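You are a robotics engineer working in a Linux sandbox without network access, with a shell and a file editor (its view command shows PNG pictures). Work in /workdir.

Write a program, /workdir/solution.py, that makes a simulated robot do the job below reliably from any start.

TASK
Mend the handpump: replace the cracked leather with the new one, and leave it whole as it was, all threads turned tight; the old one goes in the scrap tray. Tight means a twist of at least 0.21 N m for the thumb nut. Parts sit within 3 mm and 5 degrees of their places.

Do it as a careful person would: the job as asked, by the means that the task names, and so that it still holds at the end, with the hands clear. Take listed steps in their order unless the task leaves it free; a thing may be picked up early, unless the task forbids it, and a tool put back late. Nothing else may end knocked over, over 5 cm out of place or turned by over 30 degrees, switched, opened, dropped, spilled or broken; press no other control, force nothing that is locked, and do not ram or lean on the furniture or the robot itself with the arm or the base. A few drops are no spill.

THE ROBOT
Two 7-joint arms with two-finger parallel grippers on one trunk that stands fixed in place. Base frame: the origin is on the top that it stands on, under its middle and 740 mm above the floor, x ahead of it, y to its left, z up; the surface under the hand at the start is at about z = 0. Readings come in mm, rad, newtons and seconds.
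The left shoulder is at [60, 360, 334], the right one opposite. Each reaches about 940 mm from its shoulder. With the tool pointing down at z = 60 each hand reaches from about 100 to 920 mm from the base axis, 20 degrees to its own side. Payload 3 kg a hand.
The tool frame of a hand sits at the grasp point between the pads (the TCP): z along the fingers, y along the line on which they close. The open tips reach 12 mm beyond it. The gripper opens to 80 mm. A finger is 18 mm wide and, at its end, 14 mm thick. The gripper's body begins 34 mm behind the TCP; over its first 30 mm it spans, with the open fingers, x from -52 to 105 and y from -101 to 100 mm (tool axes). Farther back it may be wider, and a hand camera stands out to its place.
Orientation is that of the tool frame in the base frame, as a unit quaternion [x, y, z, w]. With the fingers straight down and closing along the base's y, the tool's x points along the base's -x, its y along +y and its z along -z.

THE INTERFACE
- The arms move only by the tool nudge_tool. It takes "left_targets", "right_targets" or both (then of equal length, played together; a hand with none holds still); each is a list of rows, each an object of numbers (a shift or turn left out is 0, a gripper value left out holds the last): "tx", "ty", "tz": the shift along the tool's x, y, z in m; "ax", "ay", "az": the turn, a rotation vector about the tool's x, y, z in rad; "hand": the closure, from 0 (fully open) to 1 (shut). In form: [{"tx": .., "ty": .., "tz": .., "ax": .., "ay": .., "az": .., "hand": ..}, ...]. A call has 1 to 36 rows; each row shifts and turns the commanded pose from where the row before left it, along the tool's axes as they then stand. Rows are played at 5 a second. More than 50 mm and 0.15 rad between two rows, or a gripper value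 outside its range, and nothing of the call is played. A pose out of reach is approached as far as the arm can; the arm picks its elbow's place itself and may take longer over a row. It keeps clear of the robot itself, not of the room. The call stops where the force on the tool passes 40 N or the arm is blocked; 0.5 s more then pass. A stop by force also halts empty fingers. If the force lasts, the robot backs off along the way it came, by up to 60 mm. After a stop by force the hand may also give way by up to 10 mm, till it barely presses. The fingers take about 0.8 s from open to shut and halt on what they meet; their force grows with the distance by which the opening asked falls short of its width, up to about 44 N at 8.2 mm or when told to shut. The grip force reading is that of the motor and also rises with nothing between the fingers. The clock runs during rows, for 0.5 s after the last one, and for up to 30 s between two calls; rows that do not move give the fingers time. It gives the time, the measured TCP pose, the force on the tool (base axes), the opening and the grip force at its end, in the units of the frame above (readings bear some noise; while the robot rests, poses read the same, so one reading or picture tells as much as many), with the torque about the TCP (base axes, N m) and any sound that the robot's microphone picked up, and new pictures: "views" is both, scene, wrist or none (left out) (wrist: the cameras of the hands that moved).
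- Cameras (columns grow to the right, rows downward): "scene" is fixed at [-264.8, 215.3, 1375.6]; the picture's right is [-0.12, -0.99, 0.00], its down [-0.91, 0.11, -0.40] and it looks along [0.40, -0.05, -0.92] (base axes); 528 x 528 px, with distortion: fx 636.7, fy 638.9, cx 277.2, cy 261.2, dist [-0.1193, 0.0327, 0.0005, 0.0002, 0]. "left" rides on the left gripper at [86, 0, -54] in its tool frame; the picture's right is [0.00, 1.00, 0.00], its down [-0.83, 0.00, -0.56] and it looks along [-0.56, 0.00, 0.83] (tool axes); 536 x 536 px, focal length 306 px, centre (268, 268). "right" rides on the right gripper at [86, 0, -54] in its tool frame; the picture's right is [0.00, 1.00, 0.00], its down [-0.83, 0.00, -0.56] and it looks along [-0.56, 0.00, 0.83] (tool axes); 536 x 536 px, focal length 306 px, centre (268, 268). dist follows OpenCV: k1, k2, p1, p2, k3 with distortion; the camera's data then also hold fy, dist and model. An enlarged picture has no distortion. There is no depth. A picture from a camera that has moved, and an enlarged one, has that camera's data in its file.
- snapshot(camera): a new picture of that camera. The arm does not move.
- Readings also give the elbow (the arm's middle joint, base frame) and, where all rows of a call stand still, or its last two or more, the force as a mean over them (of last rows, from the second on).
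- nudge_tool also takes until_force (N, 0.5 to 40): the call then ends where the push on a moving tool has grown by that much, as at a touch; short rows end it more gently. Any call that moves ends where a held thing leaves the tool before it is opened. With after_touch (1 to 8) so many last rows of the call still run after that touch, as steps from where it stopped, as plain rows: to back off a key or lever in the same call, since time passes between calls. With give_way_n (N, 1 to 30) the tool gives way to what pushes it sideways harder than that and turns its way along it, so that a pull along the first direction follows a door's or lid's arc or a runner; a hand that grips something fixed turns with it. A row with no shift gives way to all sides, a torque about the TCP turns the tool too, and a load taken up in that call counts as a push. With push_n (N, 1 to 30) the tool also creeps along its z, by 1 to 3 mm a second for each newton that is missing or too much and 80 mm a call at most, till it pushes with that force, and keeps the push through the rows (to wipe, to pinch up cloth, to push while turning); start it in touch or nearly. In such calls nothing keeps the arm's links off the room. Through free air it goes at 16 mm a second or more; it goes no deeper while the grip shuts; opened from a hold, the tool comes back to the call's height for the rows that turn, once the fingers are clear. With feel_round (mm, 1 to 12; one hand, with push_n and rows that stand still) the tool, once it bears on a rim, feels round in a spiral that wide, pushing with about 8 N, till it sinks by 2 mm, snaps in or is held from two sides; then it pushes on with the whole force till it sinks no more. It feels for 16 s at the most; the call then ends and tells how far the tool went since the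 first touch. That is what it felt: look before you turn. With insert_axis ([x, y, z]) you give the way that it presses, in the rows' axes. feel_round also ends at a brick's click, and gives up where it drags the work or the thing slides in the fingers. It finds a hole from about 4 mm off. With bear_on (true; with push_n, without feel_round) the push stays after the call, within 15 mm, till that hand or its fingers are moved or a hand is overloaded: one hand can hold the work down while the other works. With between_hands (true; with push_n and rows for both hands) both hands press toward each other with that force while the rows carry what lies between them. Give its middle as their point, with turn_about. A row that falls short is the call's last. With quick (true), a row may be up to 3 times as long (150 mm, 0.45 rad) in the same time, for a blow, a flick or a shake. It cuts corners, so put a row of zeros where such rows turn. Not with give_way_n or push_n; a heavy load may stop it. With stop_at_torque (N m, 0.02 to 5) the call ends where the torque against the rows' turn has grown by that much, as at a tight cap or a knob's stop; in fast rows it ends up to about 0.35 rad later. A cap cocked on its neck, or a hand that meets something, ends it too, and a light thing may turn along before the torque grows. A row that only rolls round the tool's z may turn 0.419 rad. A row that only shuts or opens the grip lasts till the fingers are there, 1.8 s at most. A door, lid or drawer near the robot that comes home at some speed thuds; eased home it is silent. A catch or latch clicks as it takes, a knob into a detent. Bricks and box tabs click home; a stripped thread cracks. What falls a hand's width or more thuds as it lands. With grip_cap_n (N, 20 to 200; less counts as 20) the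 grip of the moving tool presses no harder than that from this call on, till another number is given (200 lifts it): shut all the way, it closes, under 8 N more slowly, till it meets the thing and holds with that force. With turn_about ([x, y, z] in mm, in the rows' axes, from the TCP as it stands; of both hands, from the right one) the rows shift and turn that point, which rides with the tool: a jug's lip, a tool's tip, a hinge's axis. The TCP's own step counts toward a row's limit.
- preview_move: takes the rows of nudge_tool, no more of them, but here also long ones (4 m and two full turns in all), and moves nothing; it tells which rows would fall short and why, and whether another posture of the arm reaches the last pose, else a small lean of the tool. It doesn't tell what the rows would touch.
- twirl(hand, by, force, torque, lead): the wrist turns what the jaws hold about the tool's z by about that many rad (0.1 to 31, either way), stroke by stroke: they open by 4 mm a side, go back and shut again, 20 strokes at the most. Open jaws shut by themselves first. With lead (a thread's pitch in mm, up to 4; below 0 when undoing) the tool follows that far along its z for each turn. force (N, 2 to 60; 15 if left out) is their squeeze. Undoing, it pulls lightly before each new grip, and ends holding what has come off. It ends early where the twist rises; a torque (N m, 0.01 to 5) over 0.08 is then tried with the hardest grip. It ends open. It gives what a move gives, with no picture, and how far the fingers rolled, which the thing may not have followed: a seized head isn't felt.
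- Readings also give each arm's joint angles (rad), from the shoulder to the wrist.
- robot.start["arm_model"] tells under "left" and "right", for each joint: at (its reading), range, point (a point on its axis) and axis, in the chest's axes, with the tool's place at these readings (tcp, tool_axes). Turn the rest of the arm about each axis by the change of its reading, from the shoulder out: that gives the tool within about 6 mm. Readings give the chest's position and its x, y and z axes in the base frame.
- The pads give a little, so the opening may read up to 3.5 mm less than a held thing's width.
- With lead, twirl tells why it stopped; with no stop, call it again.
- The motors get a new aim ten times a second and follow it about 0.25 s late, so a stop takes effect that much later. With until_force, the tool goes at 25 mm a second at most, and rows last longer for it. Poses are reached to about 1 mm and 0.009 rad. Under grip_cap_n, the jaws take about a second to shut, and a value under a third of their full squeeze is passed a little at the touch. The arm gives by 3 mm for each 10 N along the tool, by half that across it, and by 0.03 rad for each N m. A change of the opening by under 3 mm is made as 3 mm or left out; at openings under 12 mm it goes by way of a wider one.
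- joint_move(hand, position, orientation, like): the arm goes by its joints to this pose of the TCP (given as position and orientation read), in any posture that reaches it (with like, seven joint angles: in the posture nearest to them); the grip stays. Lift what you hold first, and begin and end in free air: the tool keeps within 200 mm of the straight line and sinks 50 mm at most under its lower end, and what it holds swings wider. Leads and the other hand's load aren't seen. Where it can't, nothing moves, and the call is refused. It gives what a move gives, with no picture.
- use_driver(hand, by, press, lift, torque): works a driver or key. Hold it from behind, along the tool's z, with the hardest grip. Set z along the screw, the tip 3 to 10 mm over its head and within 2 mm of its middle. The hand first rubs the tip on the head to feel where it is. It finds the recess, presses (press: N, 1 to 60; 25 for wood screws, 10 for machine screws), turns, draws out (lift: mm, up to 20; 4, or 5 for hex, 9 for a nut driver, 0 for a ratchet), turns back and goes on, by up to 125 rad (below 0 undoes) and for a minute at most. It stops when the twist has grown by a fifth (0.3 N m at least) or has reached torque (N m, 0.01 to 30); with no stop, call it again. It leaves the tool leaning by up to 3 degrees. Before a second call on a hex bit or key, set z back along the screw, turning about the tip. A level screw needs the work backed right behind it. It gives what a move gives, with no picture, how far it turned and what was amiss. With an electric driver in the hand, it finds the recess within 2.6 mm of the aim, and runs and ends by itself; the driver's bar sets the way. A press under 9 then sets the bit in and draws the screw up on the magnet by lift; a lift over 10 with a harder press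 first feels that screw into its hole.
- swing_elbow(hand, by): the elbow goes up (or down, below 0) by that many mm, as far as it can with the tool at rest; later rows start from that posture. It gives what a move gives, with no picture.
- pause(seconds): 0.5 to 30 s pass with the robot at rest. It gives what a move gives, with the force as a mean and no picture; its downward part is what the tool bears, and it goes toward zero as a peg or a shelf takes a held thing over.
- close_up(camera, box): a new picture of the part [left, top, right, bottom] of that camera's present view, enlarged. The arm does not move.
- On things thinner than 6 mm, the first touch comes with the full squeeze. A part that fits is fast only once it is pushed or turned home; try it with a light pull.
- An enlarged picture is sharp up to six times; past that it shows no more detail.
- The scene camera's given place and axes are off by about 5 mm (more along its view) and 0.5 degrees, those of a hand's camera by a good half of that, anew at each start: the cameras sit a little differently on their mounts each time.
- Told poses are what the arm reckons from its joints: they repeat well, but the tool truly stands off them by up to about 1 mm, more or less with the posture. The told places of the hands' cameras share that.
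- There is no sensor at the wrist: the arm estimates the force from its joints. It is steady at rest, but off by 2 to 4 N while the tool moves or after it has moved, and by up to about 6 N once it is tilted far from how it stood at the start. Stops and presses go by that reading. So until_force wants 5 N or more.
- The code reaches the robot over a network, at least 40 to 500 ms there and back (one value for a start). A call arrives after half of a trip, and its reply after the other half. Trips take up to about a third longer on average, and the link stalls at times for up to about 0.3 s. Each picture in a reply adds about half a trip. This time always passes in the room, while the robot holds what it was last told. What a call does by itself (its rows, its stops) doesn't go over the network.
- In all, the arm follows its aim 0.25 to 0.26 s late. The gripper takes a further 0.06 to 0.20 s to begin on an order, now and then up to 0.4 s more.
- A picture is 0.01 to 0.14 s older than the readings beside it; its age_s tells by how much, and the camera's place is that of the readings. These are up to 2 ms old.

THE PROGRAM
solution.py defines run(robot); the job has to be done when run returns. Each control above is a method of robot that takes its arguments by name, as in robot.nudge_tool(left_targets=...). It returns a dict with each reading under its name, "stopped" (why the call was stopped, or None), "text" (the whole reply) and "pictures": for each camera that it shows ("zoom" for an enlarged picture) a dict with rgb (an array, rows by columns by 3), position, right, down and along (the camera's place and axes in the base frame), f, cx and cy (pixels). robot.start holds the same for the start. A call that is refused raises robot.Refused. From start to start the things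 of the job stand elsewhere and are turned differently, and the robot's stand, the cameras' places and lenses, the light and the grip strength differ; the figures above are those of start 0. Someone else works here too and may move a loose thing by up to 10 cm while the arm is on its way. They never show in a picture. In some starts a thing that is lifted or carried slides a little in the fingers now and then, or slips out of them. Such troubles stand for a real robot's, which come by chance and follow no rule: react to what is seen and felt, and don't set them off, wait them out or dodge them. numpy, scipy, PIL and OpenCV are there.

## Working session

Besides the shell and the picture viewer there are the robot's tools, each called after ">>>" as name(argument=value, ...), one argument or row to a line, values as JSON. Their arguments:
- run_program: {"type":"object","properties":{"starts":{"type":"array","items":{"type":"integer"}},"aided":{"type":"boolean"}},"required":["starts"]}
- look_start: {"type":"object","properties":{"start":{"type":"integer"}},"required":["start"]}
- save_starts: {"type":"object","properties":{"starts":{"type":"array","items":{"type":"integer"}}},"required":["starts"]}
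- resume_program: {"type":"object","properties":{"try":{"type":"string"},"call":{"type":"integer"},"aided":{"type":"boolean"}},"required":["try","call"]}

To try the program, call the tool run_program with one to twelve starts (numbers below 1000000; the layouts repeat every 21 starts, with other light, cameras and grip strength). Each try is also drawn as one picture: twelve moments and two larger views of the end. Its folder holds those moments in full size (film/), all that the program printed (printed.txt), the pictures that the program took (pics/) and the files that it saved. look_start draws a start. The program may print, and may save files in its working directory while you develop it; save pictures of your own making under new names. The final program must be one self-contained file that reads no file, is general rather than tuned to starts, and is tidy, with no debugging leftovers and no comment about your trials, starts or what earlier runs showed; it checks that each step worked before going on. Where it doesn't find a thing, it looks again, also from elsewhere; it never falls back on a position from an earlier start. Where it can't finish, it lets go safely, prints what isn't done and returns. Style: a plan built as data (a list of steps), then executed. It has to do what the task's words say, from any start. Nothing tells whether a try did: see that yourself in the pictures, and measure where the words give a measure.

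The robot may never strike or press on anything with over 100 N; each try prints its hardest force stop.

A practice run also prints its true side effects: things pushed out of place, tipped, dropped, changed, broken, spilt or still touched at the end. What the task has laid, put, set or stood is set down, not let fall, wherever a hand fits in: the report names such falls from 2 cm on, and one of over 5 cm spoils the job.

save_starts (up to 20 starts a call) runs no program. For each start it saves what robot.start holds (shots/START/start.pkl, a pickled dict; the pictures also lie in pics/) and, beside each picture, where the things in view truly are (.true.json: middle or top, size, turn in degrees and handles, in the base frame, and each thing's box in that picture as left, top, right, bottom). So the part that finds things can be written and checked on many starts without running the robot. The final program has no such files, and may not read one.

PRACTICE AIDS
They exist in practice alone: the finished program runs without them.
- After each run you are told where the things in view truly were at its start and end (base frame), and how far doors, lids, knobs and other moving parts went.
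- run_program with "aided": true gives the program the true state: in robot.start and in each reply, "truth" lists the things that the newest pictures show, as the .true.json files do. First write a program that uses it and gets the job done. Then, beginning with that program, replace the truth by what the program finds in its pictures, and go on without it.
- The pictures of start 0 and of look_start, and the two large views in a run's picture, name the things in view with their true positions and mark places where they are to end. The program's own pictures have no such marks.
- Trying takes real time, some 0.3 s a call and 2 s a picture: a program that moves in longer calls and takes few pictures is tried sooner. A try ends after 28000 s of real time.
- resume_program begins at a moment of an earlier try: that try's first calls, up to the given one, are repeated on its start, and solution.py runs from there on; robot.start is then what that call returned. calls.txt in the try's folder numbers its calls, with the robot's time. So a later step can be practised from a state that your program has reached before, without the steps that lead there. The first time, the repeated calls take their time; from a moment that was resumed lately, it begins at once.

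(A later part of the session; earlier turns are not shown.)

```bash
cd /workdir; cat src/f_*.py src/g_*.py
```

```text
# ------------------------------------------------------------------------------------------ routes

# How a thing is held: the TCP's height over its bottom, the least and greatest width there, the
# jaws' opening on the way in, their force, the lift that frees it from the studs, the height that
# the hand keeps over it while it comes near, and its grips (azimuth, lean, half a stroke, cost).
# The hand is too wide to stand upright beside the barrel, so it leans away from the pump at a nut.
# A gripped leather narrows, so its holes fit the studs only if the jaws close gently and across it.
Hold = namedtuple('Hold', 'height widths opening force rise headroom grips')
NUT_HOLD = Hold(17.5, (18., 31.), 40., 200., 16., 0.,
                [(a, lean, 0, cost) for a in range(0, 360, 10) for lean, cost in ((25, 0), (-45, 1.5), (45, 2))])
NUT_TURNING = NUT_HOLD._replace(rise=11., grips=[(a + 180 * (lean < 0), lean, half, 150 / half + abs(a) / 200 + cost)
                                                 for lean, cost in ((25, 0), (38, .8), (-50, 1.2))
                                                 for a in range(-60, 61, 6) for half in (50, 45, 40, 34, 27, 21, 16)])
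LEATHER_LEANS = 0, -12, 10, 16, 22, -25, -38
LEATHER_HOLD = Hold(19.2, (16., 25.), 44., 20., 42., 0.,
                    [(a, lean, 0, abs(lean) / 25) for a in range(0, 360, 10) for lean in LEATHER_LEANS])
LEATHER_ON_STUDS = LEATHER_HOLD._replace(grips=[(side + a, lean, 0, (a / 12) ** 2 + abs(lean) / 25)
                                                for side in (0, 180) for a in range(-20, 21, 5) for lean in LEATHER_LEANS])
PUMP_HOLD = Hold(112., (47., 57.), 76., 200., 42., 40.,
                 [(a, lean, 0, cost) for a in range(0, 360, 15) for lean, cost in ((-55, 0), (-48, .2), (-65, 2), (55, 3))])

THINGS = {'handpump': (HANDPUMP, None), 'base': (BASE, None), 'tray': (TRAY, None), 'leaflet': (LEAFLET, None),
          'pump': (PUMP, PUMP_HOLD), 'right nut': (NUT, NUT_HOLD), 'left nut': (NUT, NUT_HOLD),
          'cracked leather': (OLD_LEATHER, LEATHER_HOLD), 'new leather': (NEW_LEATHER, LEATHER_HOLD)}
SEATS = {'pump': level(0, 0, PUMP_SEAT), 'right nut': level(STUDS[1], 0, NUT_SEAT), 'left nut': level(STUDS[0], 0, NUT_SEAT, 180),
         'cracked leather': level(0, 0, LEATHER_SEAT), 'new leather': level(0, 0, LEATHER_SEAT)}
GATE, ASKEW = 70., 4.

Grip = namedtuple('Grip', 'pose stance half cost')
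Taking = namedtuple('Taking', 'cost grip first last')
# One end of a route: the thing's pose there, the arm's posture at the gate, and the hand's stances:
# at the gate with open jaws, gripping, with the thing lifted clear, at carrying height, and midway.
End = namedtuple('End', 'pose posture gate grip lifted over via')
Route = namedtuple('Route', 'cost arm near far')


def gate_of(s, hold):
    """The stance from which the hand comes in to a grip."""
    return raised(backed(s, GATE), hold.headroom)


def grips_on(kind, hold, T):
    """The grips on a thing at T.  If it lies askew, the jaws close along the line about which it is tipped."""
    tilt, slope = tilt_of(T), np.degrees(np.arctan2(T[1, 2], T[0, 2]))
    if tilt < ASKEW:
        return [Grip(T, stance(T[:3, 3] + hold.height * UP, yaw_of(T) + a, lean), *rest) for a, lean, *rest in hold.grips]
    if kind is not NUT:
        places = [(T, apply(T, hold.height * UP), slope + a, 0.) for a in (0, 180)]
    elif tilt > 170:
        feet = [footing(T) @ level(0, 0, 0, yaw) for yaw in range(0, 360, 20)]
        places = [(F @ lying(tilt), apply(F, hold.height * UP), yaw_of(F) + a, 0.) for F in feet for a in (0, 180)]
    else:
        places = [(T, apply(footing(T), hold.height * UP), slope + a, 0.) for a in (0, 180)]
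        places += [(T, apply(footing(T), (-3.5, 0, 16)), slope + a, 2.) for a in (90, 270) if tilt > 80]
    return [Grip(pose_, stance(place, azimuth, lean), 0, cost) for pose_, place, azimuth, cost in places
            for lean in (-50, -38, -25, -12, 0, 12, 25)]


def stance_for(T, held, azimuth):
    """The stance that brings a thing to T if it has the pose `held` in the tool's frame."""
    s = stance_of(T @ inverse(held), azimuth)
    return shifted(s, T[:3, 3] - (tool_pose(s) @ held)[:3, 3])


def tightness(gap):
    return np.maximum(0, 1 - gap / 14) ** 2


def awkwardness(Q):
    return .1 * np.linalg.norm((Q - LOOKOUT)[:, :6], axis=1)


def takings(arm, room, room_with_thing, hold, grips):
    """The ways to make one of the grips, turn the thing and lift it, the cheapest first."""
    ways = np.array([[gate_of(s, hold), backed(s, GATE - 15), s, swung(s, -half), swung(s, half),
                      *[raised(swung(s, k * half), hold.rise) for k in (1, -1, 0)]] for _, s, half, _ in grips])
    costs = np.array([grip.cost for grip in grips]) + arm.dislike(ways[:, 2:5]).max(1)
    fitting = np.flatnonzero(np.all([room_with_thing.hand_fits(ways[:, k]) for k in range(5)], 0))
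    if not len(fitting):
        return []
    first, index = room_with_thing.postures(ways[fitting, 0], int(np.clip(1500 / len(fitting), 10, 60)))
    last, gap = room_with_thing.follow(first, ways[fitting[index], :5])
    first, last, index, gap = (a[gap > 0] for a in (first, last, fitting[index], gap))
    last, lift_gap = room.follow(last, ways[index, 4:])
    costs = costs[index] + tightness(np.minimum(gap, lift_gap)) + awkwardness(first)
    return [Taking(costs[i], grips[index[i]], first[i], last[i]) for i in np.argsort(costs) if lift_gap[i] > 0]


def draft_route(name, taking, far):
    """The stances of a carry from a taking to the pose `far`, and their cost; None if the grip does not suit."""
    kind, hold = THINGS[name]
    a = taking.grip.stance
    held = inverse(tool_pose(a)) @ taking.grip.pose
    b = stance_for(far, held, a[3])
    if abs((far @ inverse(held))[2, 1]) > .14 or abs(b[4]) > 66:
        return None
    b[3] -= 360 * np.sign(b[3] - a[3]) * (RANDOM.random() < .2)
    lifted, extra = raised(a, hold.rise), RANDOM.choice([0, 0, 35, 70, 130])
    leave = shifted(lifted, extra * UP + (kind is NUT) * (35 * np.sign(a[4]) * heading(a[3]) + 15 * UP))
    arrive = raised(b, RANDOM.choice([45, 75, max(45, leave[2] - b[2])]))
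    detour = RANDOM.choice([0, 1]) * RANDOM.uniform([-30, -90, 0, -40, 0], [150, 90, 110, 40, 0])
    cost = (abs(b[3] - a[3]) + extra + arrive[2] - b[2] + np.linalg.norm(detour)) / 200 + .3 * RANDOM.random()
    way = [gate_of(a, hold), a, lifted, leave, (leave + arrive) / 2 + detour, arrive, b, backed(b, GATE), gate_of(b, hold)]
    balls = np.array(kind.balls, float)
    return taking.cost + cost, way, np.c_[apply(held, balls[:, :3]), balls[:, 3]]


def find_routes(arm, room, taken, name, fars):
    """Some cheap routes from one of the takings to one of `fars` (pose, cost), the cheapest first."""
    drafts = []
    for _ in range(3000 if taken and fars else 0):
        taking = taken[int(len(taken) * RANDOM.random() ** 2.5)]
        far, far_cost = fars[int(len(fars) * RANDOM.random() ** 2)]
        draft = draft_route(name, taking, far)
        if draft:
            drafts.append((draft[0] + far_cost + arm.dislike(draft[1][6]), *draft[1:], taking.first, taking.last, taking.grip.pose, far))
    drafts.sort(key=lambda draft: draft[0])
    for batch in filter(None, (drafts[a:b] for a, b in itertools.pairwise((0, 200, 500, 1000, 1800, 3000)))):
        costs, ways, loads, firsts, Q, nears, poses = (np.array(part) for part in zip(*batch))
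        live = np.flatnonzero(np.all([room.hand_fits(ways[:, k]) for k in range(3, 9)], 0))
        gaps = np.full(len(batch), 50.)
        for legs, loaded in ((slice(2, 4), False), (slice(3, 6), True), (slice(5, 9), False)):
            Q[live], gap = room.follow(Q[live], ways[live, legs], loads[live] if loaded else None)
            gaps[live], live = np.minimum(gaps[live], gap), live[gap > 0]
        if len(live):
            costs += tightness(gaps) + awkwardness(Q)
            return [Route(costs[i], arm, End(nears[i], firsts[i], *ways[i, :5]),
                          End(poses[i], Q[i], *ways[i, [8, 6]], raised(ways[i, 6], 33), *ways[i, [5, 4]]))
                    for i in live[np.argsort(costs[live])]]
    return []


def free_spots(kind, solids, origin):
    """Poses (with costs, the cheapest first) in which a thing can stand on the bench."""
    poses = np.array([level(x, y, 0, yaw) for x in range(90, 421, 30) for y in range(-420, 391, 30) for yaw in range(0, 360, 30)])
    balls = np.array(kind.balls + [(0, 0, 110, 30)], float)
    free = (Solids(solids).distance(riding(poses, balls)) - balls[:, 3]).min(1)
    wanted = 55 if kind is NUT else 80
    cost = np.linalg.norm(poses[:, :2, 3] - origin[:2, 3], axis=1) / 250 + np.maximum(wanted - free, 0) / 20
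    return [(poses[i], cost[i]) for i in np.argsort(cost) if free[i] > 15][:1500]


# ---------------------------------------------------------------------------------- what is where

FOUND, SURE = .55, .7
NUT_LIES = [(0., 0.), (180., 0.)] + [(tilt, yaw) for tilt in (51., 90.) for yaw in range(0, 360, 45)]


def best(fits, guess=None):
    return max(fits, key=lambda found: found.evidence, default=Fit(guess, 0, 0))


def settled(solids, poses, points):
    """The poses let down from the height of the studs till one of the points meets the bench or a solid."""
    spots = riding(poses, np.array(points, float))
    corner = spots[..., :2].min((0, 1))
    cells = np.rint((spots[..., :2] - corner) / 4).astype(int)
    grid = corner + 4 * np.moveaxis(np.indices(cells.max((0, 1)) + 1), 0, -1)
    tops = np.max([z * (solids.distance(np.insert(grid, 2, z, axis=2)) < 1.6) for z in np.arange(4., 100., 4.)], 0)
    poses = poses.copy()
    poses[:, 2, 3] += (tops[cells[..., 0], cells[..., 1]] - spots[..., 2]).max(1)
    return poses


class Scene:
    """The arms and the things: `at` holds their poses, `lost` those that have to be searched for,
    `dropped` those that fell or toppled, and `felt` the places at which the studs were felt."""

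    def __init__(self, robot):
        self.arms = [Arm(robot, side) for side in SIDES]
        self.at, self.felt = {}, {}
        self.lost, self.dropped = set(), set()

    def seat(self, name):
        return self.at['base'] @ SEATS[name]

    def rests_on_studs(self, name):
        """The pose of a thing that is put over the studs and let go."""
        return pose(THREAD * (THINGS[name][0] is NUT) * UP) @ self.seat(name)

    def on_studs(self, name, T):
        off = inverse(self.seat(name)) @ T
        return np.linalg.norm(off[:2, 3]) < 10 and -3 < off[2, 3] < THREAD + 3 and tilt_of(T) < ASKEW

    def seated(self, name):
        return name in SEATS and name in self.at and name not in self.lost and self.on_studs(name, self.at[name])

    def note_stud(self, name, place):
        """Set the base, and what sits on it, by the places at which its studs were felt."""
        self.felt[name] = np.r_[place[:2], 0.]
        if len(self.felt) == 2:
            line = self.felt['right nut'] - self.felt['left nut']
            change = level(*sum(self.felt.values()) / 2, np.degrees(np.arctan2(line[1], line[0]))) @ inverse(self.at['base'])
        else:
            change = pose((self.felt[name] - self.seat(name)[:3, 3]) * [1, 1, 0])
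        for part in [part for part in self.at if self.seated(part)] + ['base']:
            self.at[part] = change @ self.at[part]

    def solids(self, *but, swell=0.):
        return MAST + [s for name, T in self.at.items() if name not in but for s in placed(T, THINGS[name][0].solids, swell)]

    def screens(self, *but):
        return self.solids(*but) + [s for arm in self.arms for s in foot_solids(arm.chain.points[0, 1])]

    # Going about

    def room(self, arm, opening, but=None, more=(), leeway=0.):
        other = self.arms[arm is self.arms[0]]
        robot = [*mast_fence(leeway), *foot_fence(other.chain.points[0, 1], leeway),
                 *placed(np.eye(4), other.chain.solids(other.joints), 13. - leeway / 2)]
        leaflet = (placed(self.at['leaflet'], LEAFLET.solids, 14. - leeway / 2) if 'leaflet' in self.at
                   else [block((140, -2000, 0), (2000, 2000, 275))])
        return Room(arm.chain, [BENCH, *WALLS, *robot, *leaflet, *more, *self.solids(but, 'leaflet', swell=3.)], opening, leeway)

    def travel(self, arm, posture):
        """Take an arm to a posture; where the robot goes otherwise than planned, plan anew by way of a freer one."""
        room = self.room(arm, arm.width)
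        for attempt in range(6):
            before = arm.joints
            if arm.travel(room.path(before, posture)):
                return
            if attempt or np.abs(arm.joints - before).max() < .01:
                arm.travel(room.path(arm.joints, room.freest(arm.joints + RANDOM.normal(0, .25, (60, 7)))))
        raise Trouble(f'the {arm.side} arm does not get there')

    def rest(self, posture):
        for arm in sorted(self.arms, key=lambda arm: arm.pose[2, 3]):
            if max(apart(arm.pose, arm.chain.shape(posture)[0][0])) > 4:
                self.travel(arm, posture)

    # Seeing

    def fit_standing(self, views, name, guess, wider=1.):
        """A thing's pose at the height and tilt of the guess, by the view that shows it best."""
        kind, foot = THINGS[name][0], level(*guess[:3, 3])
        spin = 0. if kind is NUT and abs(guess[2, 2]) > .99 else 25. if kind is NUT else 5. * wider
        pivot = inverse(guess) @ foot
        fits = [fit([view], about(kind, pivot), foot, (6 * wider, 6 * wider, 0, 0, 0, spin), (5, 5, .01, .01, .01, .01 + spin),
                    self.screens(name)) for view in views]
        good = [found for found in fits if found.evidence > 0] or [best(fits, foot)]
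        return Fit(best(good).pose @ inverse(pivot), sum(f.found for f in good), sum(f.missed for f in good))

    def fit_thing(self, views, name, guess, wider=1.):
        """Refine a thing's pose.  What has fallen may lie askew, and a nut in any of its stable ways."""
        kind = THINGS[name][0]
        if kind is NUT and name in self.dropped and not self.on_studs(name, guess):
            return best(self.fit_standing(views, name, footing(guess) @ level(0, 0, 0, yaw) @ lying(tilt), wider)
                        for tilt, yaw in NUT_LIES)
        if kind is NUT or tilt_of(guess) < ASKEW:
            return self.fit_standing(views, name, guess, wider)
        return fit(views, kind, guess, wider * np.array([6, 6, 6, 10, 6, 6]), (6, 6, 6, 10, 6, 6), self.screens(name))

    def examine(self, arms, name, guess, wider=1.):
        """Fit a thing in enlarged pictures; of the new leather, also tell which way its hinge points."""
        points = apply(guess, THINGS[name][0].edges(1e6 * UP)[:, :3])
        centre = (points.min(0) + points.max(0)) / 2
        radius = np.linalg.norm(points - centre, axis=1).max() + 16 * wider
        views = list(filter(None, (arm.look(centre, radius) for arm in arms)))
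        found = self.fit_thing(views, name, guess, wider)
        if name == 'new leather' and sum(hinge_side(view, found.pose) for view in views) < -.05:
            return found._replace(pose=found.pose @ level(0, 0, 0, 180))
        return found

    def fallen_poses(self, name, views):
        """The likeliest poses of a fallen thing that lies on or against something near where it fell."""
        kind, above = THINGS[name][0], level(*self.at[name][:2, 3], 30)
        changes = RANDOM.uniform(-1, 1, (60000, 6)) * [130, 130, 0, 0, 0, 90 * (kind is not NUT)]
        tilts = RANDOM.normal(0, 1, (60000, 6)) * [0, 0, 0, 24, 14, 0] * (kind is not NUT)
        poses = nudged(above, changes) @ nudged(np.eye(4), tilts.clip(-50, 50))
        poses = settled(Solids(self.screens(name)), poses, [(0, 0, 0)] if kind is NUT else PLATE[0][::3])
        scores = sum(Probe(view, kind, above, []).contrast(poses, 6.) for view in views)
        chosen = []
        for T in poses[np.argsort(-scores)[:400]]:
            if all(np.abs(apply(T, PLATE[0]) - apply(other, PLATE[0])).max() > 18 for other in chosen):
                chosen.append(T)
        return chosen[:4 if kind is NUT else 12]

    def seek(self, name, arms, views):
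        """Search the whole bench for a thing."""
        kind = THINGS[name][0]
        known, inner = Solids(self.screens(name)), kind.edges(1e6 * UP)[:, :3] * [.85, .85, 1] + UP
        guesses = [T for T in search(views, kind, (-120, -560), (620, 640), 0.)
                   if (known.distance(apply(T, inner)) > 0).mean() > .95][:6]
        if name in SEATS:
            guesses = [settled(known, T[None], [(0, 0, 0)])[0] for T in guesses]
        if name in self.at:
            guesses += [self.at[name]]
        if name in self.dropped:
            guesses += [self.rests_on_studs(name)] + ([] if kind is PUMP else self.fallen_poses(name, views))
        rough = [(self.fit_standing if kind is NUT else self.fit_thing)(views, name, T, 1.5) for T in guesses]
        rough = sorted((found for found in rough if found.share > .35), key=lambda found: -found.evidence)
        found = best(self.examine(arms, name, found.pose) for found in rough[:3])
        if found.share < FOUND or found.evidence < 10:
            return False
        self.note_pose(name, found.pose)
        self.lost.discard(name)
        return True

    def note_pose(self, name, T):
        """Note where a thing was seen; if it sits on the studs, they tell that better than a picture."""
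        if name in SEATS and self.on_studs(name, T):
            turned = THINGS[name][0] is not NUT and abs(wrap(yaw_of(T) - yaw_of(self.seat(name)))) > 90
            T = self.at[name] if self.seated(name) else self.rests_on_studs(name) @ level(0, 0, 0, 180 * turned)
        self.at[name] = T

    def still_there(self, name, views):
        found = self.fit_standing(views, name, self.at[name])
        if found.missed and (found.share < SURE or THINGS[name][0] is NUT):
            found = self.examine(self.arms, name, self.at[name])
        if found.share > FOUND:
            self.note_pose(name, found.pose)
        return found.share > FOUND or not found.missed

    def survey(self, names):
        """Check from the resting arms that things are where they were, and search for those that are not."""
        self.rest(LOOKOUT)
        views = [arm.look() for arm in self.arms]
        self.lost.update(name for name in names if name not in self.at)
        for name in sorted(names, key=lambda name: name in self.lost):
            if name not in self.lost and self.still_there(name, views):
                continue
            if not self.seek(name, self.arms, views) and name in self.lost and not self.look_around(name):
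                raise Trouble(f'the {name} is not to be seen')

    def look_around(self, name):
        """Search for a thing from other places over the bench."""
        for arm, sign in zip(self.arms, (1, -1)):
            for x, y in ((290, 100), (200, 20), (440, 150), (420, 380)):
                Q, _ = self.room(arm, arm.width).postures(np.array([stance((x, sign * y, 400), 180, -25)]), 20)
                if len(Q):
                    self.travel(arm, Q[awkwardness(Q).argmin()])
                    if self.seek(name, [arm], [arm.look()]):
                        self.rest(LOOKOUT)
                        return True
            self.rest(LOOKOUT)
        return False

    def see_held(self, arm, name, held, view):
        """The pose of a held thing in the tool's frame as the view shows it, or `held` if it does not."""
        kind, hold = THINGS[name]
        jaws = level(*arm.pose[:3, 3], arm.stance[3])
        pivot = inverse(arm.pose @ held) @ jaws
        shape = squashed(about(kind, pivot), arm.width) if hold is LEATHER_HOLD else about(kind, pivot)
        free = np.array([.5, .5, 1, 0, 0, 0] if kind is NUT else 6 * [1])
        slack = .01 + free * [2, .7, 1.5, 1, 3, 2]
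        kept = fit([view], shape, jaws, free * [1.5, .5, 1.5, 0, 2, 2], slack, self.screens(name))
        slid = best(fit([view], shape, pose(-depth * UP) @ jaws, free * [6, 1, 4, 2, 12, 12], 2.5 * slack, self.screens(name))
                    for depth in (0, 7, 14))
        found = slid if slid.evidence > kept.evidence + 8 else kept
        return inverse(arm.pose) @ found.pose @ inverse(pivot) if found.share > SURE else held

    def see_base(self, arm, name, held, view):
        """The base as a view shows it that also shows the held thing, so that the errors of both cancel."""
        screens = self.screens(name, 'base') + placed(arm.pose @ held, THINGS[name][0].solids)
        found = fit([view], BASE, self.at['base'], (2, 2, 0, 0, 0, 0), (1.5, 1.5, .3, .01, .01, .5), screens)
        return found.pose if found.share > SURE and found.found > 20 else self.at['base']
```

```bash
cd /workdir; cat src/h_*.py
```

```text
# ----------------------------------------------------------------------------------------- the job

PITCH, TURNS = 1.25, 6.
TIGHT, WANTED_TWIST = .21, .33
TIPPING = 75.
ATTEMPTS = 7
LEEWAYS = 0., 0., 6., 6., 12., 12.


class Job(Scene):
    """The handling.  `busy` names the arm and the thing that it is at, `ends` the ends of its route,
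    `held` the lifted thing's pose in the tool's frame, and `middle` the middle of the strokes at a nut."""

    def __init__(self, robot):
        super().__init__(robot)
        self.busy = self.ends = self.held = self.middle = None
        self.turns, self.twists, self.loose = {}, {}, set()
        self.trued = False

    # Picking up, carrying and setting down

    def takings(self, arm, name, hold, T, leeway):
        kind = THINGS[name][0]
        room = self.room(arm, hold.opening, name, (), leeway)
        with_thing = self.room(arm, hold.opening, name, placed(T, kind.solids), leeway)
        return room, takings(arm, room, with_thing, hold, grips_on(kind, hold, T))

    def arrive(self, arm, name, first, last, way):
        """Go to the first posture of a way, if there is a path back from its last; stay if the way is then in reach."""
        opening, blamed = THINGS[name][1].opening, way[-3]
        try:
            arm.go([opening])
            self.room(arm, opening, name).path(last, PARKED)
            blamed = way[2]
            self.travel(arm, first)
            arm.stance = stance_of(arm.aim, way[0][3])
            _, gap = self.room(arm, opening, name, (), max(LEEWAYS)).follow(arm.joints[None], np.array([way]))
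            if gap[0] > 0 and arm.reaches(way[1:]):
                return True
            blamed = way[-3 if arm.reaches(way[1:4]) else 2]
        except Trouble as why:
            print(why)
        arm.shunned.append(blamed)
        self.rest(PARKED)
        return False

    def routes(self, name, near, fars, leeway=0.):
        """For each arm, the routes of a thing between the pose `near` and one of `fars`."""
        hold = THINGS[name][1]
        if hold is LEATHER_HOLD and self.on_studs(name, near):
            hold = LEATHER_ON_STUDS
        self.rest(PARKED)
        return [find_routes(arm, *self.takings(arm, name, hold, near, leeway), name, fars) for arm in self.arms]

    def start_route(self, name, near, fars, inward=False):
        """Bring an arm to the gate of a route from `near` to one of `fars`, or back; returns the arm or None."""
        for leeway in LEEWAYS:
            options = [routes[0] for routes in self.routes(name, near, fars, leeway) if routes]
            for _, arm, *ends in sorted(options, key=lambda route: route.cost):
                self.ends = source, goal = ends[::-1] if inward else ends
                way = [source.gate, backed(source.grip, GATE - 15), source.grip, source.lifted, source.over,
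                       source.via, goal.over, goal.grip, backed(goal.grip, GATE), goal.gate]
                if self.arrive(arm, name, source.posture, goal.posture, way):
                    return arm
        return None

    def reach_for(self, arm, name, T, planned):
        """From the gate, bring the open jaws round a thing; returns its pose in the tool's frame."""
        kind, hold = THINGS[name]
        found = self.examine([arm], name, T, 1.4)
        if found.share < FOUND:
            self.lost.add(name)
            raise Trouble(f'the {name} is not where it was')
        self.note_pose(name, found.pose)
        if apart(found.pose, T)[1] > 20:
            raise Trouble(f'the {name} lies otherwise than it seemed')
        aimed = found.pose
        if self.seated(name) and (kind is not NUT or name in self.felt):
            aimed = T @ level(0, -.7 * (kind is PUMP), 0)
        grip = stance_for(aimed, inverse(tool_pose(planned)) @ T, planned[3])
        self.busy = arm, name
        arm.go([backed(grip, GATE - 15)], grip_cap_n=hold.force)
        if arm.feel(grip, 12., step=5.) or np.linalg.norm(arm.pose[:3, 3] - grip[:3]) > 2.5:
            raise Trouble(f'the fingers met something on the way to the {name}')
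        return inverse(arm.pose) @ aimed

    def check_grip(self, arm, name):
        low, high = THINGS[name][1].widths
        if not low < arm.width < high:
            self.lost.add(name)
            raise Trouble(f'the jaws do not hold the {name}')

    def pick_up(self, arm, name, source):
        held = self.reach_for(arm, name, source.pose, source.grip)
        arm.go([0., 0.])
        self.check_grip(arm, name)
        self.held, gripping = held, arm.stance
        if arm.feel(raised(gripping, min(THINGS[name][1].rise, 27)), 22. if name == 'pump' else 16., step=3.):
            arm.lower(gripping, 0.)
            self.held = None
            self.loose.discard(name)
            raise Trouble(f'the {name} does not come free')
        arm.go([source.lifted], step=10.)

    def deliver(self, arm, name, source, goal):
        """From anywhere on a route, carry the held thing to its goal and put it down."""
        way = [source.lifted, source.over, source.via, goal.over, goal.lifted]
        passed = [(leg, s) for leg in range(1, len(way)) for s in between(way[leg - 1], way[leg], 5., 2.)]
        leg, s = min(passed, key=lambda item: sum(apart(tool_pose(item[1]), arm.aim)))
        arm.stance = stance_of(arm.aim, s[3])
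        arm.go(way[leg:], step=18., swing=6.)
        self.look_at_held(arm, name)
        (self.thread_on if self.on_studs(name, goal.pose) else self.set_down)(arm, name, goal)

    def look_at_held(self, arm, name):
        self.check_grip(arm, name)
        view = (THINGS[name][0] is NUT and arm.look(arm.pose[:3, 3], 42)) or arm.look()
        self.held = self.see_held(arm, name, self.held, view)
        return view

    def set_down(self, arm, name, goal):
        target = stance_for(goal.pose, self.held, goal.grip[3])
        arm.go([raised(target, 33)], step=10.)
        if arm.lower(target, 8.) > 14:
            arm.go([goal.lifted], step=10.)
            raise Trouble(f'the {name} did not come to rest')
        self.check_grip(arm, name)
        self.laid(name, pose((arm.pose @ self.held - goal.pose)[:3, 3] * [1, 1, 0]) @ goal.pose)

    def thread_on(self, arm, name, goal):
        """Lower the held thing over the studs; where it meets them, look again and try a little to one side."""
        clear = STUD_TOP - SEATS[name][2, 3]
        rests = THREAD * (THINGS[name][0] is NUT)
        base = self.at['base']

        def over_seat(height, aside=(0, 0)):
            skew = np.degrees(narrowing(arm.width) * self.held[1, 0] * self.held[1, 1])
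            return stance_for(base @ level(*aside, height, skew) @ SEATS[name], self.held, goal.grip[3])
        for aside in ((0, 0), (0, 0), (1.2, 0), (-1.2, 0), (0, 1.2), (0, -1.2), (2.4, 0), (-2.4, 0)):
            arm.go([over_seat(clear + 6)], step=8.)
            view = self.look_at_held(arm, name)
            if not rests:
                base = self.see_base(arm, name, self.held, view)
            arm.go([over_seat(clear + 5, aside)] * 2, step=5.)
            height = rests + arm.lower(over_seat(rests, aside))
            if height < rests + 4:
                self.check_grip(arm, name)
                return self.laid(name, self.rests_on_studs(name))
            arm.go([raised(arm.stance, clear + 6 - height)], step=4.)
        arm.go([goal.lifted], step=10.)
        raise Trouble(f'the {name} does not go over the studs')

    def laid(self, name, T):
        self.at[name], self.held = T, None
        self.dropped.discard(name)
        if tilt_of(T) > ASKEW:
            self.lost.add(name)
            self.dropped.add(name)

    def let_go(self):
        arm, name = self.busy
        hold = THINGS[name][1]
        s = arm.stance if self.middle is None else np.r_[arm.stance[:3], self.middle[3:]]
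        self.busy = self.held = self.middle = None
        opening = max(hold.opening, min(arm.width, hold.widths[1]) + 8)
        arm.go([opening, opening])
        arm.move([s, backed(s, GATE), gate_of(s, hold)], step=15.)

    def carry(self, arm, name):
        if not arm:
            raise Trouble(f'neither arm has a way to carry the {name}')
        self.pick_up(arm, name, self.ends[0])
        self.deliver(arm, name, *self.ends)
        self.let_go()

    def make_safe(self):
        """After a trouble: put down what is lifted, note what has fallen, and draw the hand back."""
        if not self.busy:
            return
        arm, name = self.busy
        arm.shunned.append(arm.stance)
        for way in (-1, 1):
            try:
                if self.held is not None and name not in self.lost and arm.width > 4:
                    self.deliver(arm, name, *self.ends[::way])
            except Trouble as why:
                print(why)
        if self.held is not None:
            if arm.width > 4:
                arm.move([raised(arm.stance, -arm.stance[2])], step=4., until_force=10.)
                arm.forget_aim()
            self.at[name] = level(*arm.pose[:2, 3], 0, yaw_of(arm.pose @ self.held))
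            self.lost.add(name)
            self.dropped.add(name)
        self.let_go()

    # The nuts

    def reach_nut(self, name):
        """Bring a hand round a nut on its stud: the arm, its stance over the seat, and half its stroke."""
        self.rest(PARKED)
        for leeway in LEEWAYS:
            options = [(taking, arm) for arm in self.arms for taking in self.takings(arm, name, NUT_TURNING, self.seat(name), leeway)[1][:1]]
            for (_, (_, s, half, _), posture, _), arm in sorted(options, key=lambda option: option[0].cost):
                way = [gate_of(s, NUT_TURNING), s] + [raised(swung(s, k * half), h) for k, h in ((-1, 0), (1, 0), (1, 11), (-1, 11))]
                if self.arrive(arm, name, posture, posture, way):
                    self.reach_for(arm, name, self.at[name], raised(s, self.at[name][2, 3] - NUT_SEAT))
                    return arm, self.feel_centre(arm, name, half), half
        raise Trouble(f'neither arm has a way to turn the {name}')

    def feel_centre(self, arm, name, half):
        """Grip a nut on its stud from two sides; each grip draws the hand to the nut's middle."""
        s = self.middle = arm.stance
        lines = []
        for angle in (half, -half):
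            arm.go([NUT_HOLD.opening, swung(s, angle), swung(s, angle), 0., 0.])
            self.check_grip(arm, name)
            lines.append([*arm.pose[:2, 1], arm.pose[:2, 1] @ arm.pose[:2, 3]])
        lines = np.array(lines)
        s = np.r_[np.linalg.solve(lines[:, :2], lines[:, 2]), NUT_SEAT + NUT_HOLD.height, s[3:]]
        self.note_stud(name, s)
        return s

    def on_thread(self, name, s, angle, press=0.):
        """The stance at an angle from s, at the height to which the nut has been turned."""
        return raised(swung(s, angle), np.clip(PITCH * self.turns[name], 0, THREAD) - press)

    def comes_up(self, arm, way):
        """Follow a way that ends gripping a nut, and pull lightly; tells whether the nut came along."""
        pulled = raised(way[-1], 3.)
        arm.go([*way, pulled, pulled, pulled], swing=8.5)
        return arm.pose[2, 3] > way[-1][2] + 1.6

    def undo(self, name):
        """Turn a nut till it is off its thread, and leave it on the stud."""
        arm, s, half = self.reach_nut(name)
        self.turns.setdefault(name, 0.)
        way = [self.on_thread(name, s, -half)]
        while self.turns[name] < 2 * TURNS:
            self.turns[name] += half / 180
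            end = self.on_thread(name, s, half)
            free = self.comes_up(arm, way + [0., end])
            self.check_grip(arm, name)
            self.at[name] = pose((end[2] - s[2]) * UP) @ self.seat(name)
            if free:
                self.turns[name], self.at[name] = TURNS, self.rests_on_studs(name)
                self.loose.add(name)
                arm.go([end])
                return self.let_go()
            way = [end, NUT_HOLD.opening] + [self.on_thread(name, s, -half)] * 2
        raise Trouble(f'the {name} does not come off')

    def stroke(self, arm, name, s, half):
        """Make a tightening stroke in short turns: the torques read, and whether the jaws were forced apart."""
        torques, widths = [], [arm.width]
        for angle in np.linspace(half, -half, 7)[1:]:
            arm.go([self.on_thread(name, s, angle, .4)] * 3)
            torques.append(arm.read('wrist_torque')[2])
            widths.append(arm.width)
        return np.array(torques), (widths - np.minimum.accumulate(widths)).max() > .45

    def regrip(self, arm, name, s, half, *more):
        """Go back with open jaws to the beginning of a tightening stroke, grip, and go on as told."""
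        arm.go([NUT_HOLD.opening] + [self.on_thread(name, s, half)] * 2 + [0., *more], swing=8.5)
        self.turns[name] -= half / 180
        self.check_grip(arm, name)

    def run_down(self, arm, name, s, half):
        """Press and turn a nut till its thread holds against a pull, then turn it to one turn above its seat."""
        for _ in range(int(270 / half)):
            self.regrip(arm, name, s, half, self.on_thread(name, s, half, 1.5), self.on_thread(name, s, -half, 1.8))
            end = self.on_thread(name, s, -half)
            loose = self.comes_up(arm, [end])
            arm.go([end])
            if not loose:
                break
            self.turns[name] = TURNS
        else:
            raise Trouble(f'the thread of the {name} does not catch')
        while self.turns[name] > 1:
            self.regrip(arm, name, s, half, self.on_thread(name, s, -half, .7))
        self.at[name] = self.seat(name)

    def tighten(self, name):
        """Turn a nut till it has stood still in three strokes; undo it if that happens far above its seat.

        The torque reading alone is too rough to tell: the ribs of the nut have to force the jaws apart as well.
        """
        if not self.seated(name):
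            return self.put_on(name)
        arm, s, half = self.reach_nut(name)
        self.run_down(arm, name, s, half)
        arm.go([NUT_HOLD.opening] + [self.on_thread(name, s, half)] * 2, swing=8.5)
        idle, stands = self.stroke(arm, name, s, half)[0].mean(), []
        while self.turns[name] > -4 and len(stands) < 3:
            self.regrip(arm, name, s, half)
            torques, forced = self.stroke(arm, name, s, half)
            if forced and torques.max() - idle > WANTED_TWIST:
                stands.append((self.turns[name], torques.max() - idle))
        self.turns[name] = 0.
        self.let_go()
        if len(stands) < 3:
            raise Trouble(f'the {name} does not come to a stand')
        if stands[0][0] > .4:
            return self.undo(name)
        self.twists[name] = np.median([twist for _, twist in stands])

    # The steps

    def find_things(self, *names):
        for arm in self.arms:
            arm.calibrate()
        if 'base' not in self.at:
            self.survey(['handpump'])
            found = self.at.pop('handpump')
            self.at['base'] = best(self.examine(self.arms, 'handpump', found @ level(0, 0, 0, yaw)) for yaw in (0, 180)).pose
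            for name in ('pump', 'cracked leather', 'right nut', 'left nut'):
                self.at[name] = self.seat(name)
        self.survey(names)

    def true_cameras(self):
        """Set both cameras by the base, whose place is known by touch."""
        for arm in self.arms:
            found = self.examine([arm], 'base', self.at['base'], 2.)
            if found.share > FOUND:
                arm.true_camera(apply(found.pose, 22 * UP), apply(self.at['base'], 22 * UP))
        self.trued = True

    def lay_aside(self, name):
        """Lay a thing on a free spot of the bench.  A nut that lies on its side or head is tipped back by stages."""
        kind, T = THINGS[name][0], self.at[name]
        if kind is NUT and self.seated(name) and name not in self.loose:
            return self.undo(name)
        fars = free_spots(kind, self.screens(name), T)
        if kind is NUT and tilt_of(T) > ASKEW:
            fars = [(spot @ lying(max(tilt_of(T) - change, 0.)), cost + more)
                    for spot, cost in fars for change, more in ((TIPPING, 0.), (0., 6.))]
        self.carry(self.start_route(name, T, fars), name)

    def relay(self, name, goal):
        """Lay a thing that no arm can carry to its goal on a spot from where one can."""
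        spots = free_spots(THINGS[name][0], self.screens(name), self.at[name])
        fars = [(route.far.pose, route.cost) for routes in self.routes(name, goal, spots) for route in routes]
        arm = self.start_route(name, self.at[name], sorted(fars, key=lambda far: far[1]))
        self.carry(arm, name) if arm else self.lay_aside(name)

    def scrap(self, name):
        fars = [(self.at['tray'] @ level(0, 0, TRAY_FLOOR, way + yaw), abs(yaw) / 30)
                for yaw in sorted(range(-24, 25, 6), key=abs) for way in (0, 180)]
        arm = self.start_route(name, self.at[name], fars)
        self.carry(arm, name) if arm else self.relay(name, fars[0][0])

    def put_on(self, name):
        T, goal = self.at[name], self.rests_on_studs(name)
        if tilt_of(T) > ASKEW:
            return self.lay_aside(name)
        fars = [(T @ level(0, 0, 0, yaw), 0.) for yaw in (range(0, 360, 10) if THINGS[name][0] is NUT else [0])]
        arm = self.start_route(name, goal, fars, inward=True)
        self.carry(arm, name) if arm else self.relay(name, goal)

    # The checks

    def are_found(self, *names):
        return all(name in self.at and name not in self.lost for name in names)

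    def are_trued(self):
        return self.trued

    def is_undone(self, name):
        return name in self.loose

    def is_aside(self, name):
        return self.at[name][2, 3] < 2 and tilt_of(self.at[name]) < ASKEW

    def is_in_tray(self, name):
        x, y, z = (inverse(self.at['tray']) @ self.at[name])[:3, 3]
        return name not in self.dropped and abs(x) < 30 and abs(y) < 30 and z < 10

    def is_seated(self, name):
        return self.seated(name) and (THINGS[name][0] is NUT or apart(self.at[name], self.seat(name))[1] < 90)

    def is_tight(self, name):
        return self.twists.get(name, 0.) > TIGHT and self.seated(name)

    def perform(self, step):
        """Do a step, look at the outcome, and go on till its check holds."""
        for attempt in range(ATTEMPTS + 1):
            try:
                self.make_safe()
                if attempt or not self.at:
                    self.survey([name for name in self.at if name != 'base' and (name in step.things or not self.seated(name))])
                if step.check(self, *step.things):
                    return True
                if attempt < ATTEMPTS:
                    step.action(self, *step.things)
            except Trouble as why:
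                print(f'{step.title}: {why}')
        return False


Step = namedtuple('Step', 'title action check things')
PLAN = [
    Step('find the things', Job.find_things, Job.are_found, ['tray', 'new leather', 'leaflet']),
    Step('undo the right nut', Job.undo, Job.is_undone, ['right nut']),
    Step('true the cameras', Job.true_cameras, Job.are_trued, []),
    Step('lay the right nut aside', Job.lay_aside, Job.is_aside, ['right nut']),
    Step('undo the left nut', Job.undo, Job.is_undone, ['left nut']),
    Step('lay the left nut aside', Job.lay_aside, Job.is_aside, ['left nut']),
    Step('lift off the pump', Job.lay_aside, Job.is_aside, ['pump']),
    Step('put the cracked leather in the scrap tray', Job.scrap, Job.is_in_tray, ['cracked leather']),
    Step('lay the new leather on the base', Job.put_on, Job.is_seated, ['new leather']),
    Step('put the pump back', Job.put_on, Job.is_seated, ['pump']),
    Step('put the left nut on', Job.put_on, Job.is_seated, ['left nut']),
    Step('turn the left nut tight', Job.tighten, Job.is_tight, ['left nut']),
    Step('put the right nut on', Job.put_on, Job.is_seated, ['right nut']),
    Step('turn the right nut tight', Job.tighten, Job.is_tight, ['right nut']),
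    Step('see that the cracked leather is still in the tray', Job.scrap, Job.is_in_tray, ['cracked leather']),
]


def run(robot):
    job = Job(robot)
    for number, step in enumerate(PLAN):
        if not job.perform(step):
            print('Not done:', '; '.join(later.title for later in PLAN[number:]))
            return
    print('Done. Twist in N m:', ', '.join(f'{name} {twist:.2f}' for name, twist in job.twists.items()))
```

```bash
cd /workdir; cat dev/build.py dev/ed.py dev/rep.py dev/vis.py dev/t5.py dev/t34.py dev/t45.py; ls dev/keep/032 dev/keep/032/* | head -80; ls runs | tail -15
```

```text
import sys,glob,base64
# usage: build.py final | dev [state.pkl|-] [steps]
src=''.join(open(f).read() for f in sorted(glob.glob('/workdir/src/*.py')))
if sys.argv[1]!='final':
    res=base64.b64encode(open(sys.argv[2],'rb').read()).decode() if len(sys.argv)>2 and sys.argv[2]!='-' else None
    steps=eval(sys.argv[3]) if len(sys.argv)>3 else None
    src+="\nRESUME=%r\nSTEPS=%r\nTRACE='examine seek see_held start_route arrive reach_nut reach_for set_down thread_on feel_centre look_around still_there deliver'.split()\n"%(res,steps)
    if len(sys.argv)>4: src+=open(sys.argv[4]).read()
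    src+=open('/workdir/dev/harness.py').read()
open('/workdir/solution.py','w').write(src); compile(src,'s','exec'); print(len(src.split('\n')),'lines')
def sub(path,a,b):
    import glob
    path=glob.glob('/workdir/src/%s_*.py'%path)[0] if len(path)==1 else path
    s=open(path).read(); assert s.count(a)==1,(path,a,s.count(a)); open(path,'w').write(s.replace(a,b))
def cut(path,a,b,new):
    "replace from the start of a up to the start of b"
    import glob
    path=glob.glob('/workdir/src/%s_*.py'%path)[0] if len(path)==1 else path
    s=open(path).read(); assert s.count(a)==1,(path,a,s.count(a)); i=s.index(a); k=s.index(b,i+1) if b else len(s); open(path,'w').write(s[:i]+new+s[k:])
exec(open('/workdir/dev/vis.py').read())
for f in sorted(glob.glob('/workdir/src/[e-z]_*.py')): exec(compile(open(f).read(),f,'exec'))
def looks(run): return {d['n']:d for d in pickle.load(open(f'{run}/looks.pkl','rb'))}
def rview(run,n):
    L=looks(run); d=L[n]; p=load(sorted(glob.glob(f'{run}/pics/*.png'))[list(L).index(n)-len(L)]); v=View(p,d['pose']@d['mount'] if 'mount' in d else d['pose']@MOUNT,placed(d['pose'],hand_solids(d['width']))); v.rgb=p['rgb']; v.d=d; return v
def P(T): return '(%.1f %.1f %.1f y%.1f t%.1f)' % (*T[:3, 3], yaw_of(T), tilt_of(T))
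def others(at,*but): return MAST+[s for n,T in at.items() if n not in but for s in placed(T,THINGS[n][0].solids)]
def groups(v,parts,T,others,win=.6):
    "mean outward miss (mm) per edge group; parts: name -> f(eye) rows"
    out={}
    for k,f in parts.items():
        pr=Probe(v,Kind(f),T,others)
        if not len(pr.rows): continue
        m,_,w=nearest_edges(pr,T,win); ok=w>0
        out[k]=(m/pr.pixels)[ok],len(m)
    return out
def showgroups(gs):
    for k in sorted({k for g in gs for k in g}):
        m=np.concatenate([g[k][0] for g in gs if k in g]); n=sum(g[k][1] for g in gs if k in g)
        if len(m): print('  %-14s found %3d/%3d median %.2f iqr %.2f'%(k,len(m),n,np.median(m),np.subtract(*np.percentile(m,[75,25]))))
        else: print('  %-14s none of %d'%(k,n))
def truepose(d,name):
    t=[t for t in d['truth'] or [] if t['name']==name and 'centre' in t]
    if not t: return None
    t=t[0]; off={'brass pump':(0,11,82)}.get(name,(0,0,11))
    return level(*t['centre'],t['yaw'])@level(*(-np.array(off,float)))
import sys,pickle,glob,time; sys.path.insert(0,'/workdir/dev')
for f in sorted(glob.glob('/workdir/src/[a-d]_*.py')): exec(compile(open(f).read(),f,'exec'))
from pio import load
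from ortho import truth
np.set_printoptions(precision=2,suppress=True,linewidth=200)
def layout(i):
    th=truth(i); x,y,_=th['brass pump']['centre']; x-=11
    extra={1:(185,143,-94),9:(289,223,-69),19:(228,203,-57)}
    f=lambda t:level(*t['centre'][:2],0,t['yaw'])
    tray=f(th['scrap tray']) if 'scrap tray' in th else level(*extra[i%21][:2],0,extra[i%21][2])
    return dict(base=level(x,y,0,-90),tray=tray,new=f(th['new leather']),leaflet=f(th['pump leaflet']))
def mount(i,side):
    s=pickle.load(open(f'/workdir/shots/{i}/start.pkl','rb'))
    T=pose(s[side+'_position'],Rotation.from_quat(s[side+'_orientation']).as_matrix()); v=View(s['pictures'][side])
    f=fit([v],Kind(finger_edges(80)),T,[9,9,9,0,0,0],[3,3,3,.3,.3,.3])
    return inverse(f.pose@inverse(T)@v.camera)@v.camera@np.eye(4) if 0 else inverse(v.camera)@T@inverse(f.pose)@v.camera, inverse(v.camera)@T
def view(path,mt,w=80):
    p=load(path); v0=View(p); v=View(p,mt[0],placed(v0.camera@mt[1],hand_solids(w))); v.rgb=p['rgb']; return v
def draw(v,items,K=1.5):
    im=cv2.resize(v.rgb[...,::-1].copy(),None,fx=K,fy=K,interpolation=cv2.INTER_CUBIC)
    for kind,T,others in items:
        pr=Probe(v,kind,T,others)
        if not len(pr.rows): continue
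        m,_,w=nearest_edges(pr,T,.4)
        for uv,ww in zip(v.project(apply(T,pr.rows[:,:3])),w): cv2.circle(im,tuple(int(a*16) for a in uv*K-.5),20,(0,255,0) if ww>0 else (255,0,255),-1,cv2.LINE_AA,4)
    return im
def sheet(ims,cols,path='/workdir/dev/v.jpg'):
    ims=ims+[0*ims[0]]*(-len(ims)%cols)
    cv2.imwrite(path,np.vstack([np.hstack(ims[i:i+cols]) for i in range(0,len(ims),cols)]))
def diff(A,B,period=360):
    return np.r_[(A[:3,3]-B[:3,3]),(yaw_of(A)-yaw_of(B)+period/2)%period-period/2]
def nearest_edges(pr,T,win): return pr.misses(T,win)
Fit.count=property(lambda f:f.found)
exec(open('/workdir/dev/rep.py').read())
import os; SEED=int(os.environ.get('SEED',0)); RANDOM=np.random.default_rng(SEED)
class FakeArm:
    def __init__(s,st,side): s.side=side; s.chain=Chain(st,side); s.joints=PARKED.copy(); s.width=80.; s.shunned=[]
    dislike=Arm.dislike
class Fake(Job):
    def rest(s,p): pass
    def undo(s,name): s.loose.add(name)
    def takings(s,*a):
        r=Job.takings(s,*a); s.ns.append(len(r[1])); return r
    def arrive(s,arm,name,first,last,way):
        op=THINGS[name][1].opening
        try: s.paths=len(s.room(arm,op,name).path(last,PARKED)),len(s.room(arm,op).path(PARKED,first))
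        except Trouble: s.ns.append('NOPATH'); return False
        return True
    def routes(s,*a):
        s.last=Job.routes(s,*a); return s.last
    def carry(s,arm,name):
        if not arm: print(name,'NO ROUTE',s.ns); s.ns=[]; return
        a,b=s.ends; c=s.last[arm is s.arms[1]][0].cost
        print('%-9s'%name[:9],arm.side[0],'c%.1f'%c,s.ns,a.grip[[0,1,3,4]].round(),b.grip[[0,1,3,4]].round(),'via' if np.abs((a.over+b.over)/2-a.via).max()>1 else '','path',*s.paths,'t %.0f'%(time.time()-s.t),flush=True)
        s.at[name]=b.pose; s.ns=[]; s.t=time.time()
def fake(i):
    st=pickle.load(open(f'shots/{i}/start.pkl','rb')); Ly=layout(i); B=Ly['base']
    j=Scene.__new__(Fake); j.arms=[FakeArm(st,s) for s in SIDES]; j.lost=set(); j.dropped=set(); j.felt={}; j.variety=0.; j.turns={}; j.loose=set(SEATS); j.ns=[]; j.t=time.time()
    j.at={'base':B,'tray':Ly['tray'],'leaflet':Ly['leaflet'],'new leather':Ly['new']}
    for n in ('pump','cracked leather','right nut','left nut'): j.at[n]=B@SEATS[n]
    return j
def do(j,step):
    for k in range(5):
        if step.check(j,*step.things): return
        step.action(j,*step.things)
    print('FAILED',step.title)
if __name__=='__main__':
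  for i in map(int,sys.argv[1:]):
    j=fake(i); at=j.at
    print('---',i,at['base'][:2,3],at['new leather'][:2,3])
    for step in PLAN:
        if step.action in (Job.lay_aside,Job.scrap,Job.put_on):
            if 'nut' in step.things[0] and step.action is Job.lay_aside: at[step.things[0]]=j.rests_on_studs(step.things[0])
            do(j,step)
__name__='x'; exec(open('/workdir/dev/t5.py').read())
from collections import Counter
NM='pads hand links foot body q1 q2 q3 q4 q5 q6 q7 load loadarm'.split()
def why(j,arm,name,near,fars,lw=0.,n=600):
    hold=THINGS[name][1]
    if hold is LEATHER_HOLD and j.on_studs(name,near): hold=LEATHER_ON_STUDS
    room,tk=j.takings(arm,name,hold,near,lw); C=Counter()
    if not tk: print(arm.side,'no takings'); return
    print(arm.side,'takings',len(tk),Counter((int(wrap(t.grip.stance[3])//45*45),int(t.grip.stance[4])) for t in tk).most_common(8))
    for _ in range(n):
        t=tk[int(len(tk)*RANDOM.random()**2.5)]; far=fars[int(len(fars)*RANDOM.random()**2)][0]; d=draft_route(name,t,far)
        if not d: C['nodraft']+=1; continue
        way=np.array(d[1]); bad=[k for k in range(3,8) if not room.hand_fits(way[k][None])[0]]
        if bad: C['fit%d'%bad[0]]+=1; continue
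        Q=t.last[None]; res=None
        for leg in range(2,7):
            for s in between(way[leg],way[leg+1],25.,10.):
                a,ok=room.chain.solve(Q,tool_pose(s[None]),3)
                g=room.gaps(a,d[2][None] if leg==3 else None)[0]
                if g.min()<0: res='%d:%s'%(leg,NM[g.argmin()]); break
                if not ok[0] or np.abs(a-Q).max()>.4: res='%d:ik'%leg; break
                Q=a
            if res: break
        C[res or 'OK']+=1
    print('   ',C.most_common())
def state(path):
    S=pickle.load(open(path,'rb')); j=fake(0); j.arms=[FakeArm(S['start'],s) for s in SIDES]; j.__dict__.update(S['job']); return j
exec(open('/workdir/dev/rep.py').read())
ims=[]
for run,ns in (('runs/032_start60',(256,257)),('runs/032_start67',(None,None))):
    L=looks(run)
    if ns[0] is None:
        ks=[k for k in L if k>560]; full=[k for k in ks if np.abs(L[k]['q']-LOOKOUT).max()<.3]
        ns=full[:2] if L[full[0]]['side']!=L[full[1]]['side'] else full[1:3]
        ns=[k for k in full if 'zoom' not in sorted(glob.glob(f'{run}/pics/*.png'))[list(L).index(k)-len(L)]][:2]
    for n in ns:
        v=rview(run,n); print(n,[(t['centre'],t['yaw'],t['tilt']) for t in v.d['truth'] if t['name']=='brass pump'])
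        y=v.channels[...,2]-.8*np.maximum(v.channels[...,1]-.06,0)
        ims.append(np.vstack([v.rgb[60:400,60:460,::-1],np.dstack([np.clip(y*1000,0,255).astype(np.uint8)]*3)[60:400,60:460]]))
sheet(ims,4)
dev/keep/032:
032_start60
032_start61
032_start62
032_start63
032_start64
032_start65
032_start66
032_start67
032_start68
032_start69
032_start77
032_start79

dev/keep/032/032_start60:
calls.txt
film
film.png
log.txt
looks.pkl
pics
printed.txt
solution.py
state_0_6.pkl
state_1_38.pkl
state_2_94.pkl
state_3_106.pkl
state_4_139.pkl
state_5_198.pkl
state_6_233.pkl
state_6_251.pkl
state_6_280.pkl
state_6_292.pkl
state_6_319.pkl
state_6_331.pkl
state_6_357.pkl
state_6_373.pkl
state_6_400.pkl
state_6_409.pkl
state_6_432.pkl
state_6_444.pkl
state_6_476.pkl
state_6_485.pkl

dev/keep/032/032_start61:
calls.txt
film
film.png
log.txt
looks.pkl
pics
printed.txt
solution.py
state_0_6.pkl
state_10_482.pkl
state_11_519.pkl
state_12_627.pkl
state_12_643.pkl
state_12_659.pkl
state_12_714.pkl
state_13_750.pkl
state_1_39.pkl
state_2_110.pkl
state_3_116.pkl
state_4_150.pkl
state_5_208.pkl
state_6_241.pkl
state_7_271.pkl
state_8_302.pkl
state_8_330.pkl
state_9_417.pkl
state_9_434.pkl
state_9_448.pkl

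dev/keep/032/032_start62:
calls.txt
film
film.png
log.txt
looks.pkl
029_start52
030_start52
031_start52
032_start60
032_start61
032_start62
032_start63
032_start64
032_start65
032_start66
032_start67
032_start68
032_start69
032_start77
032_start79
```

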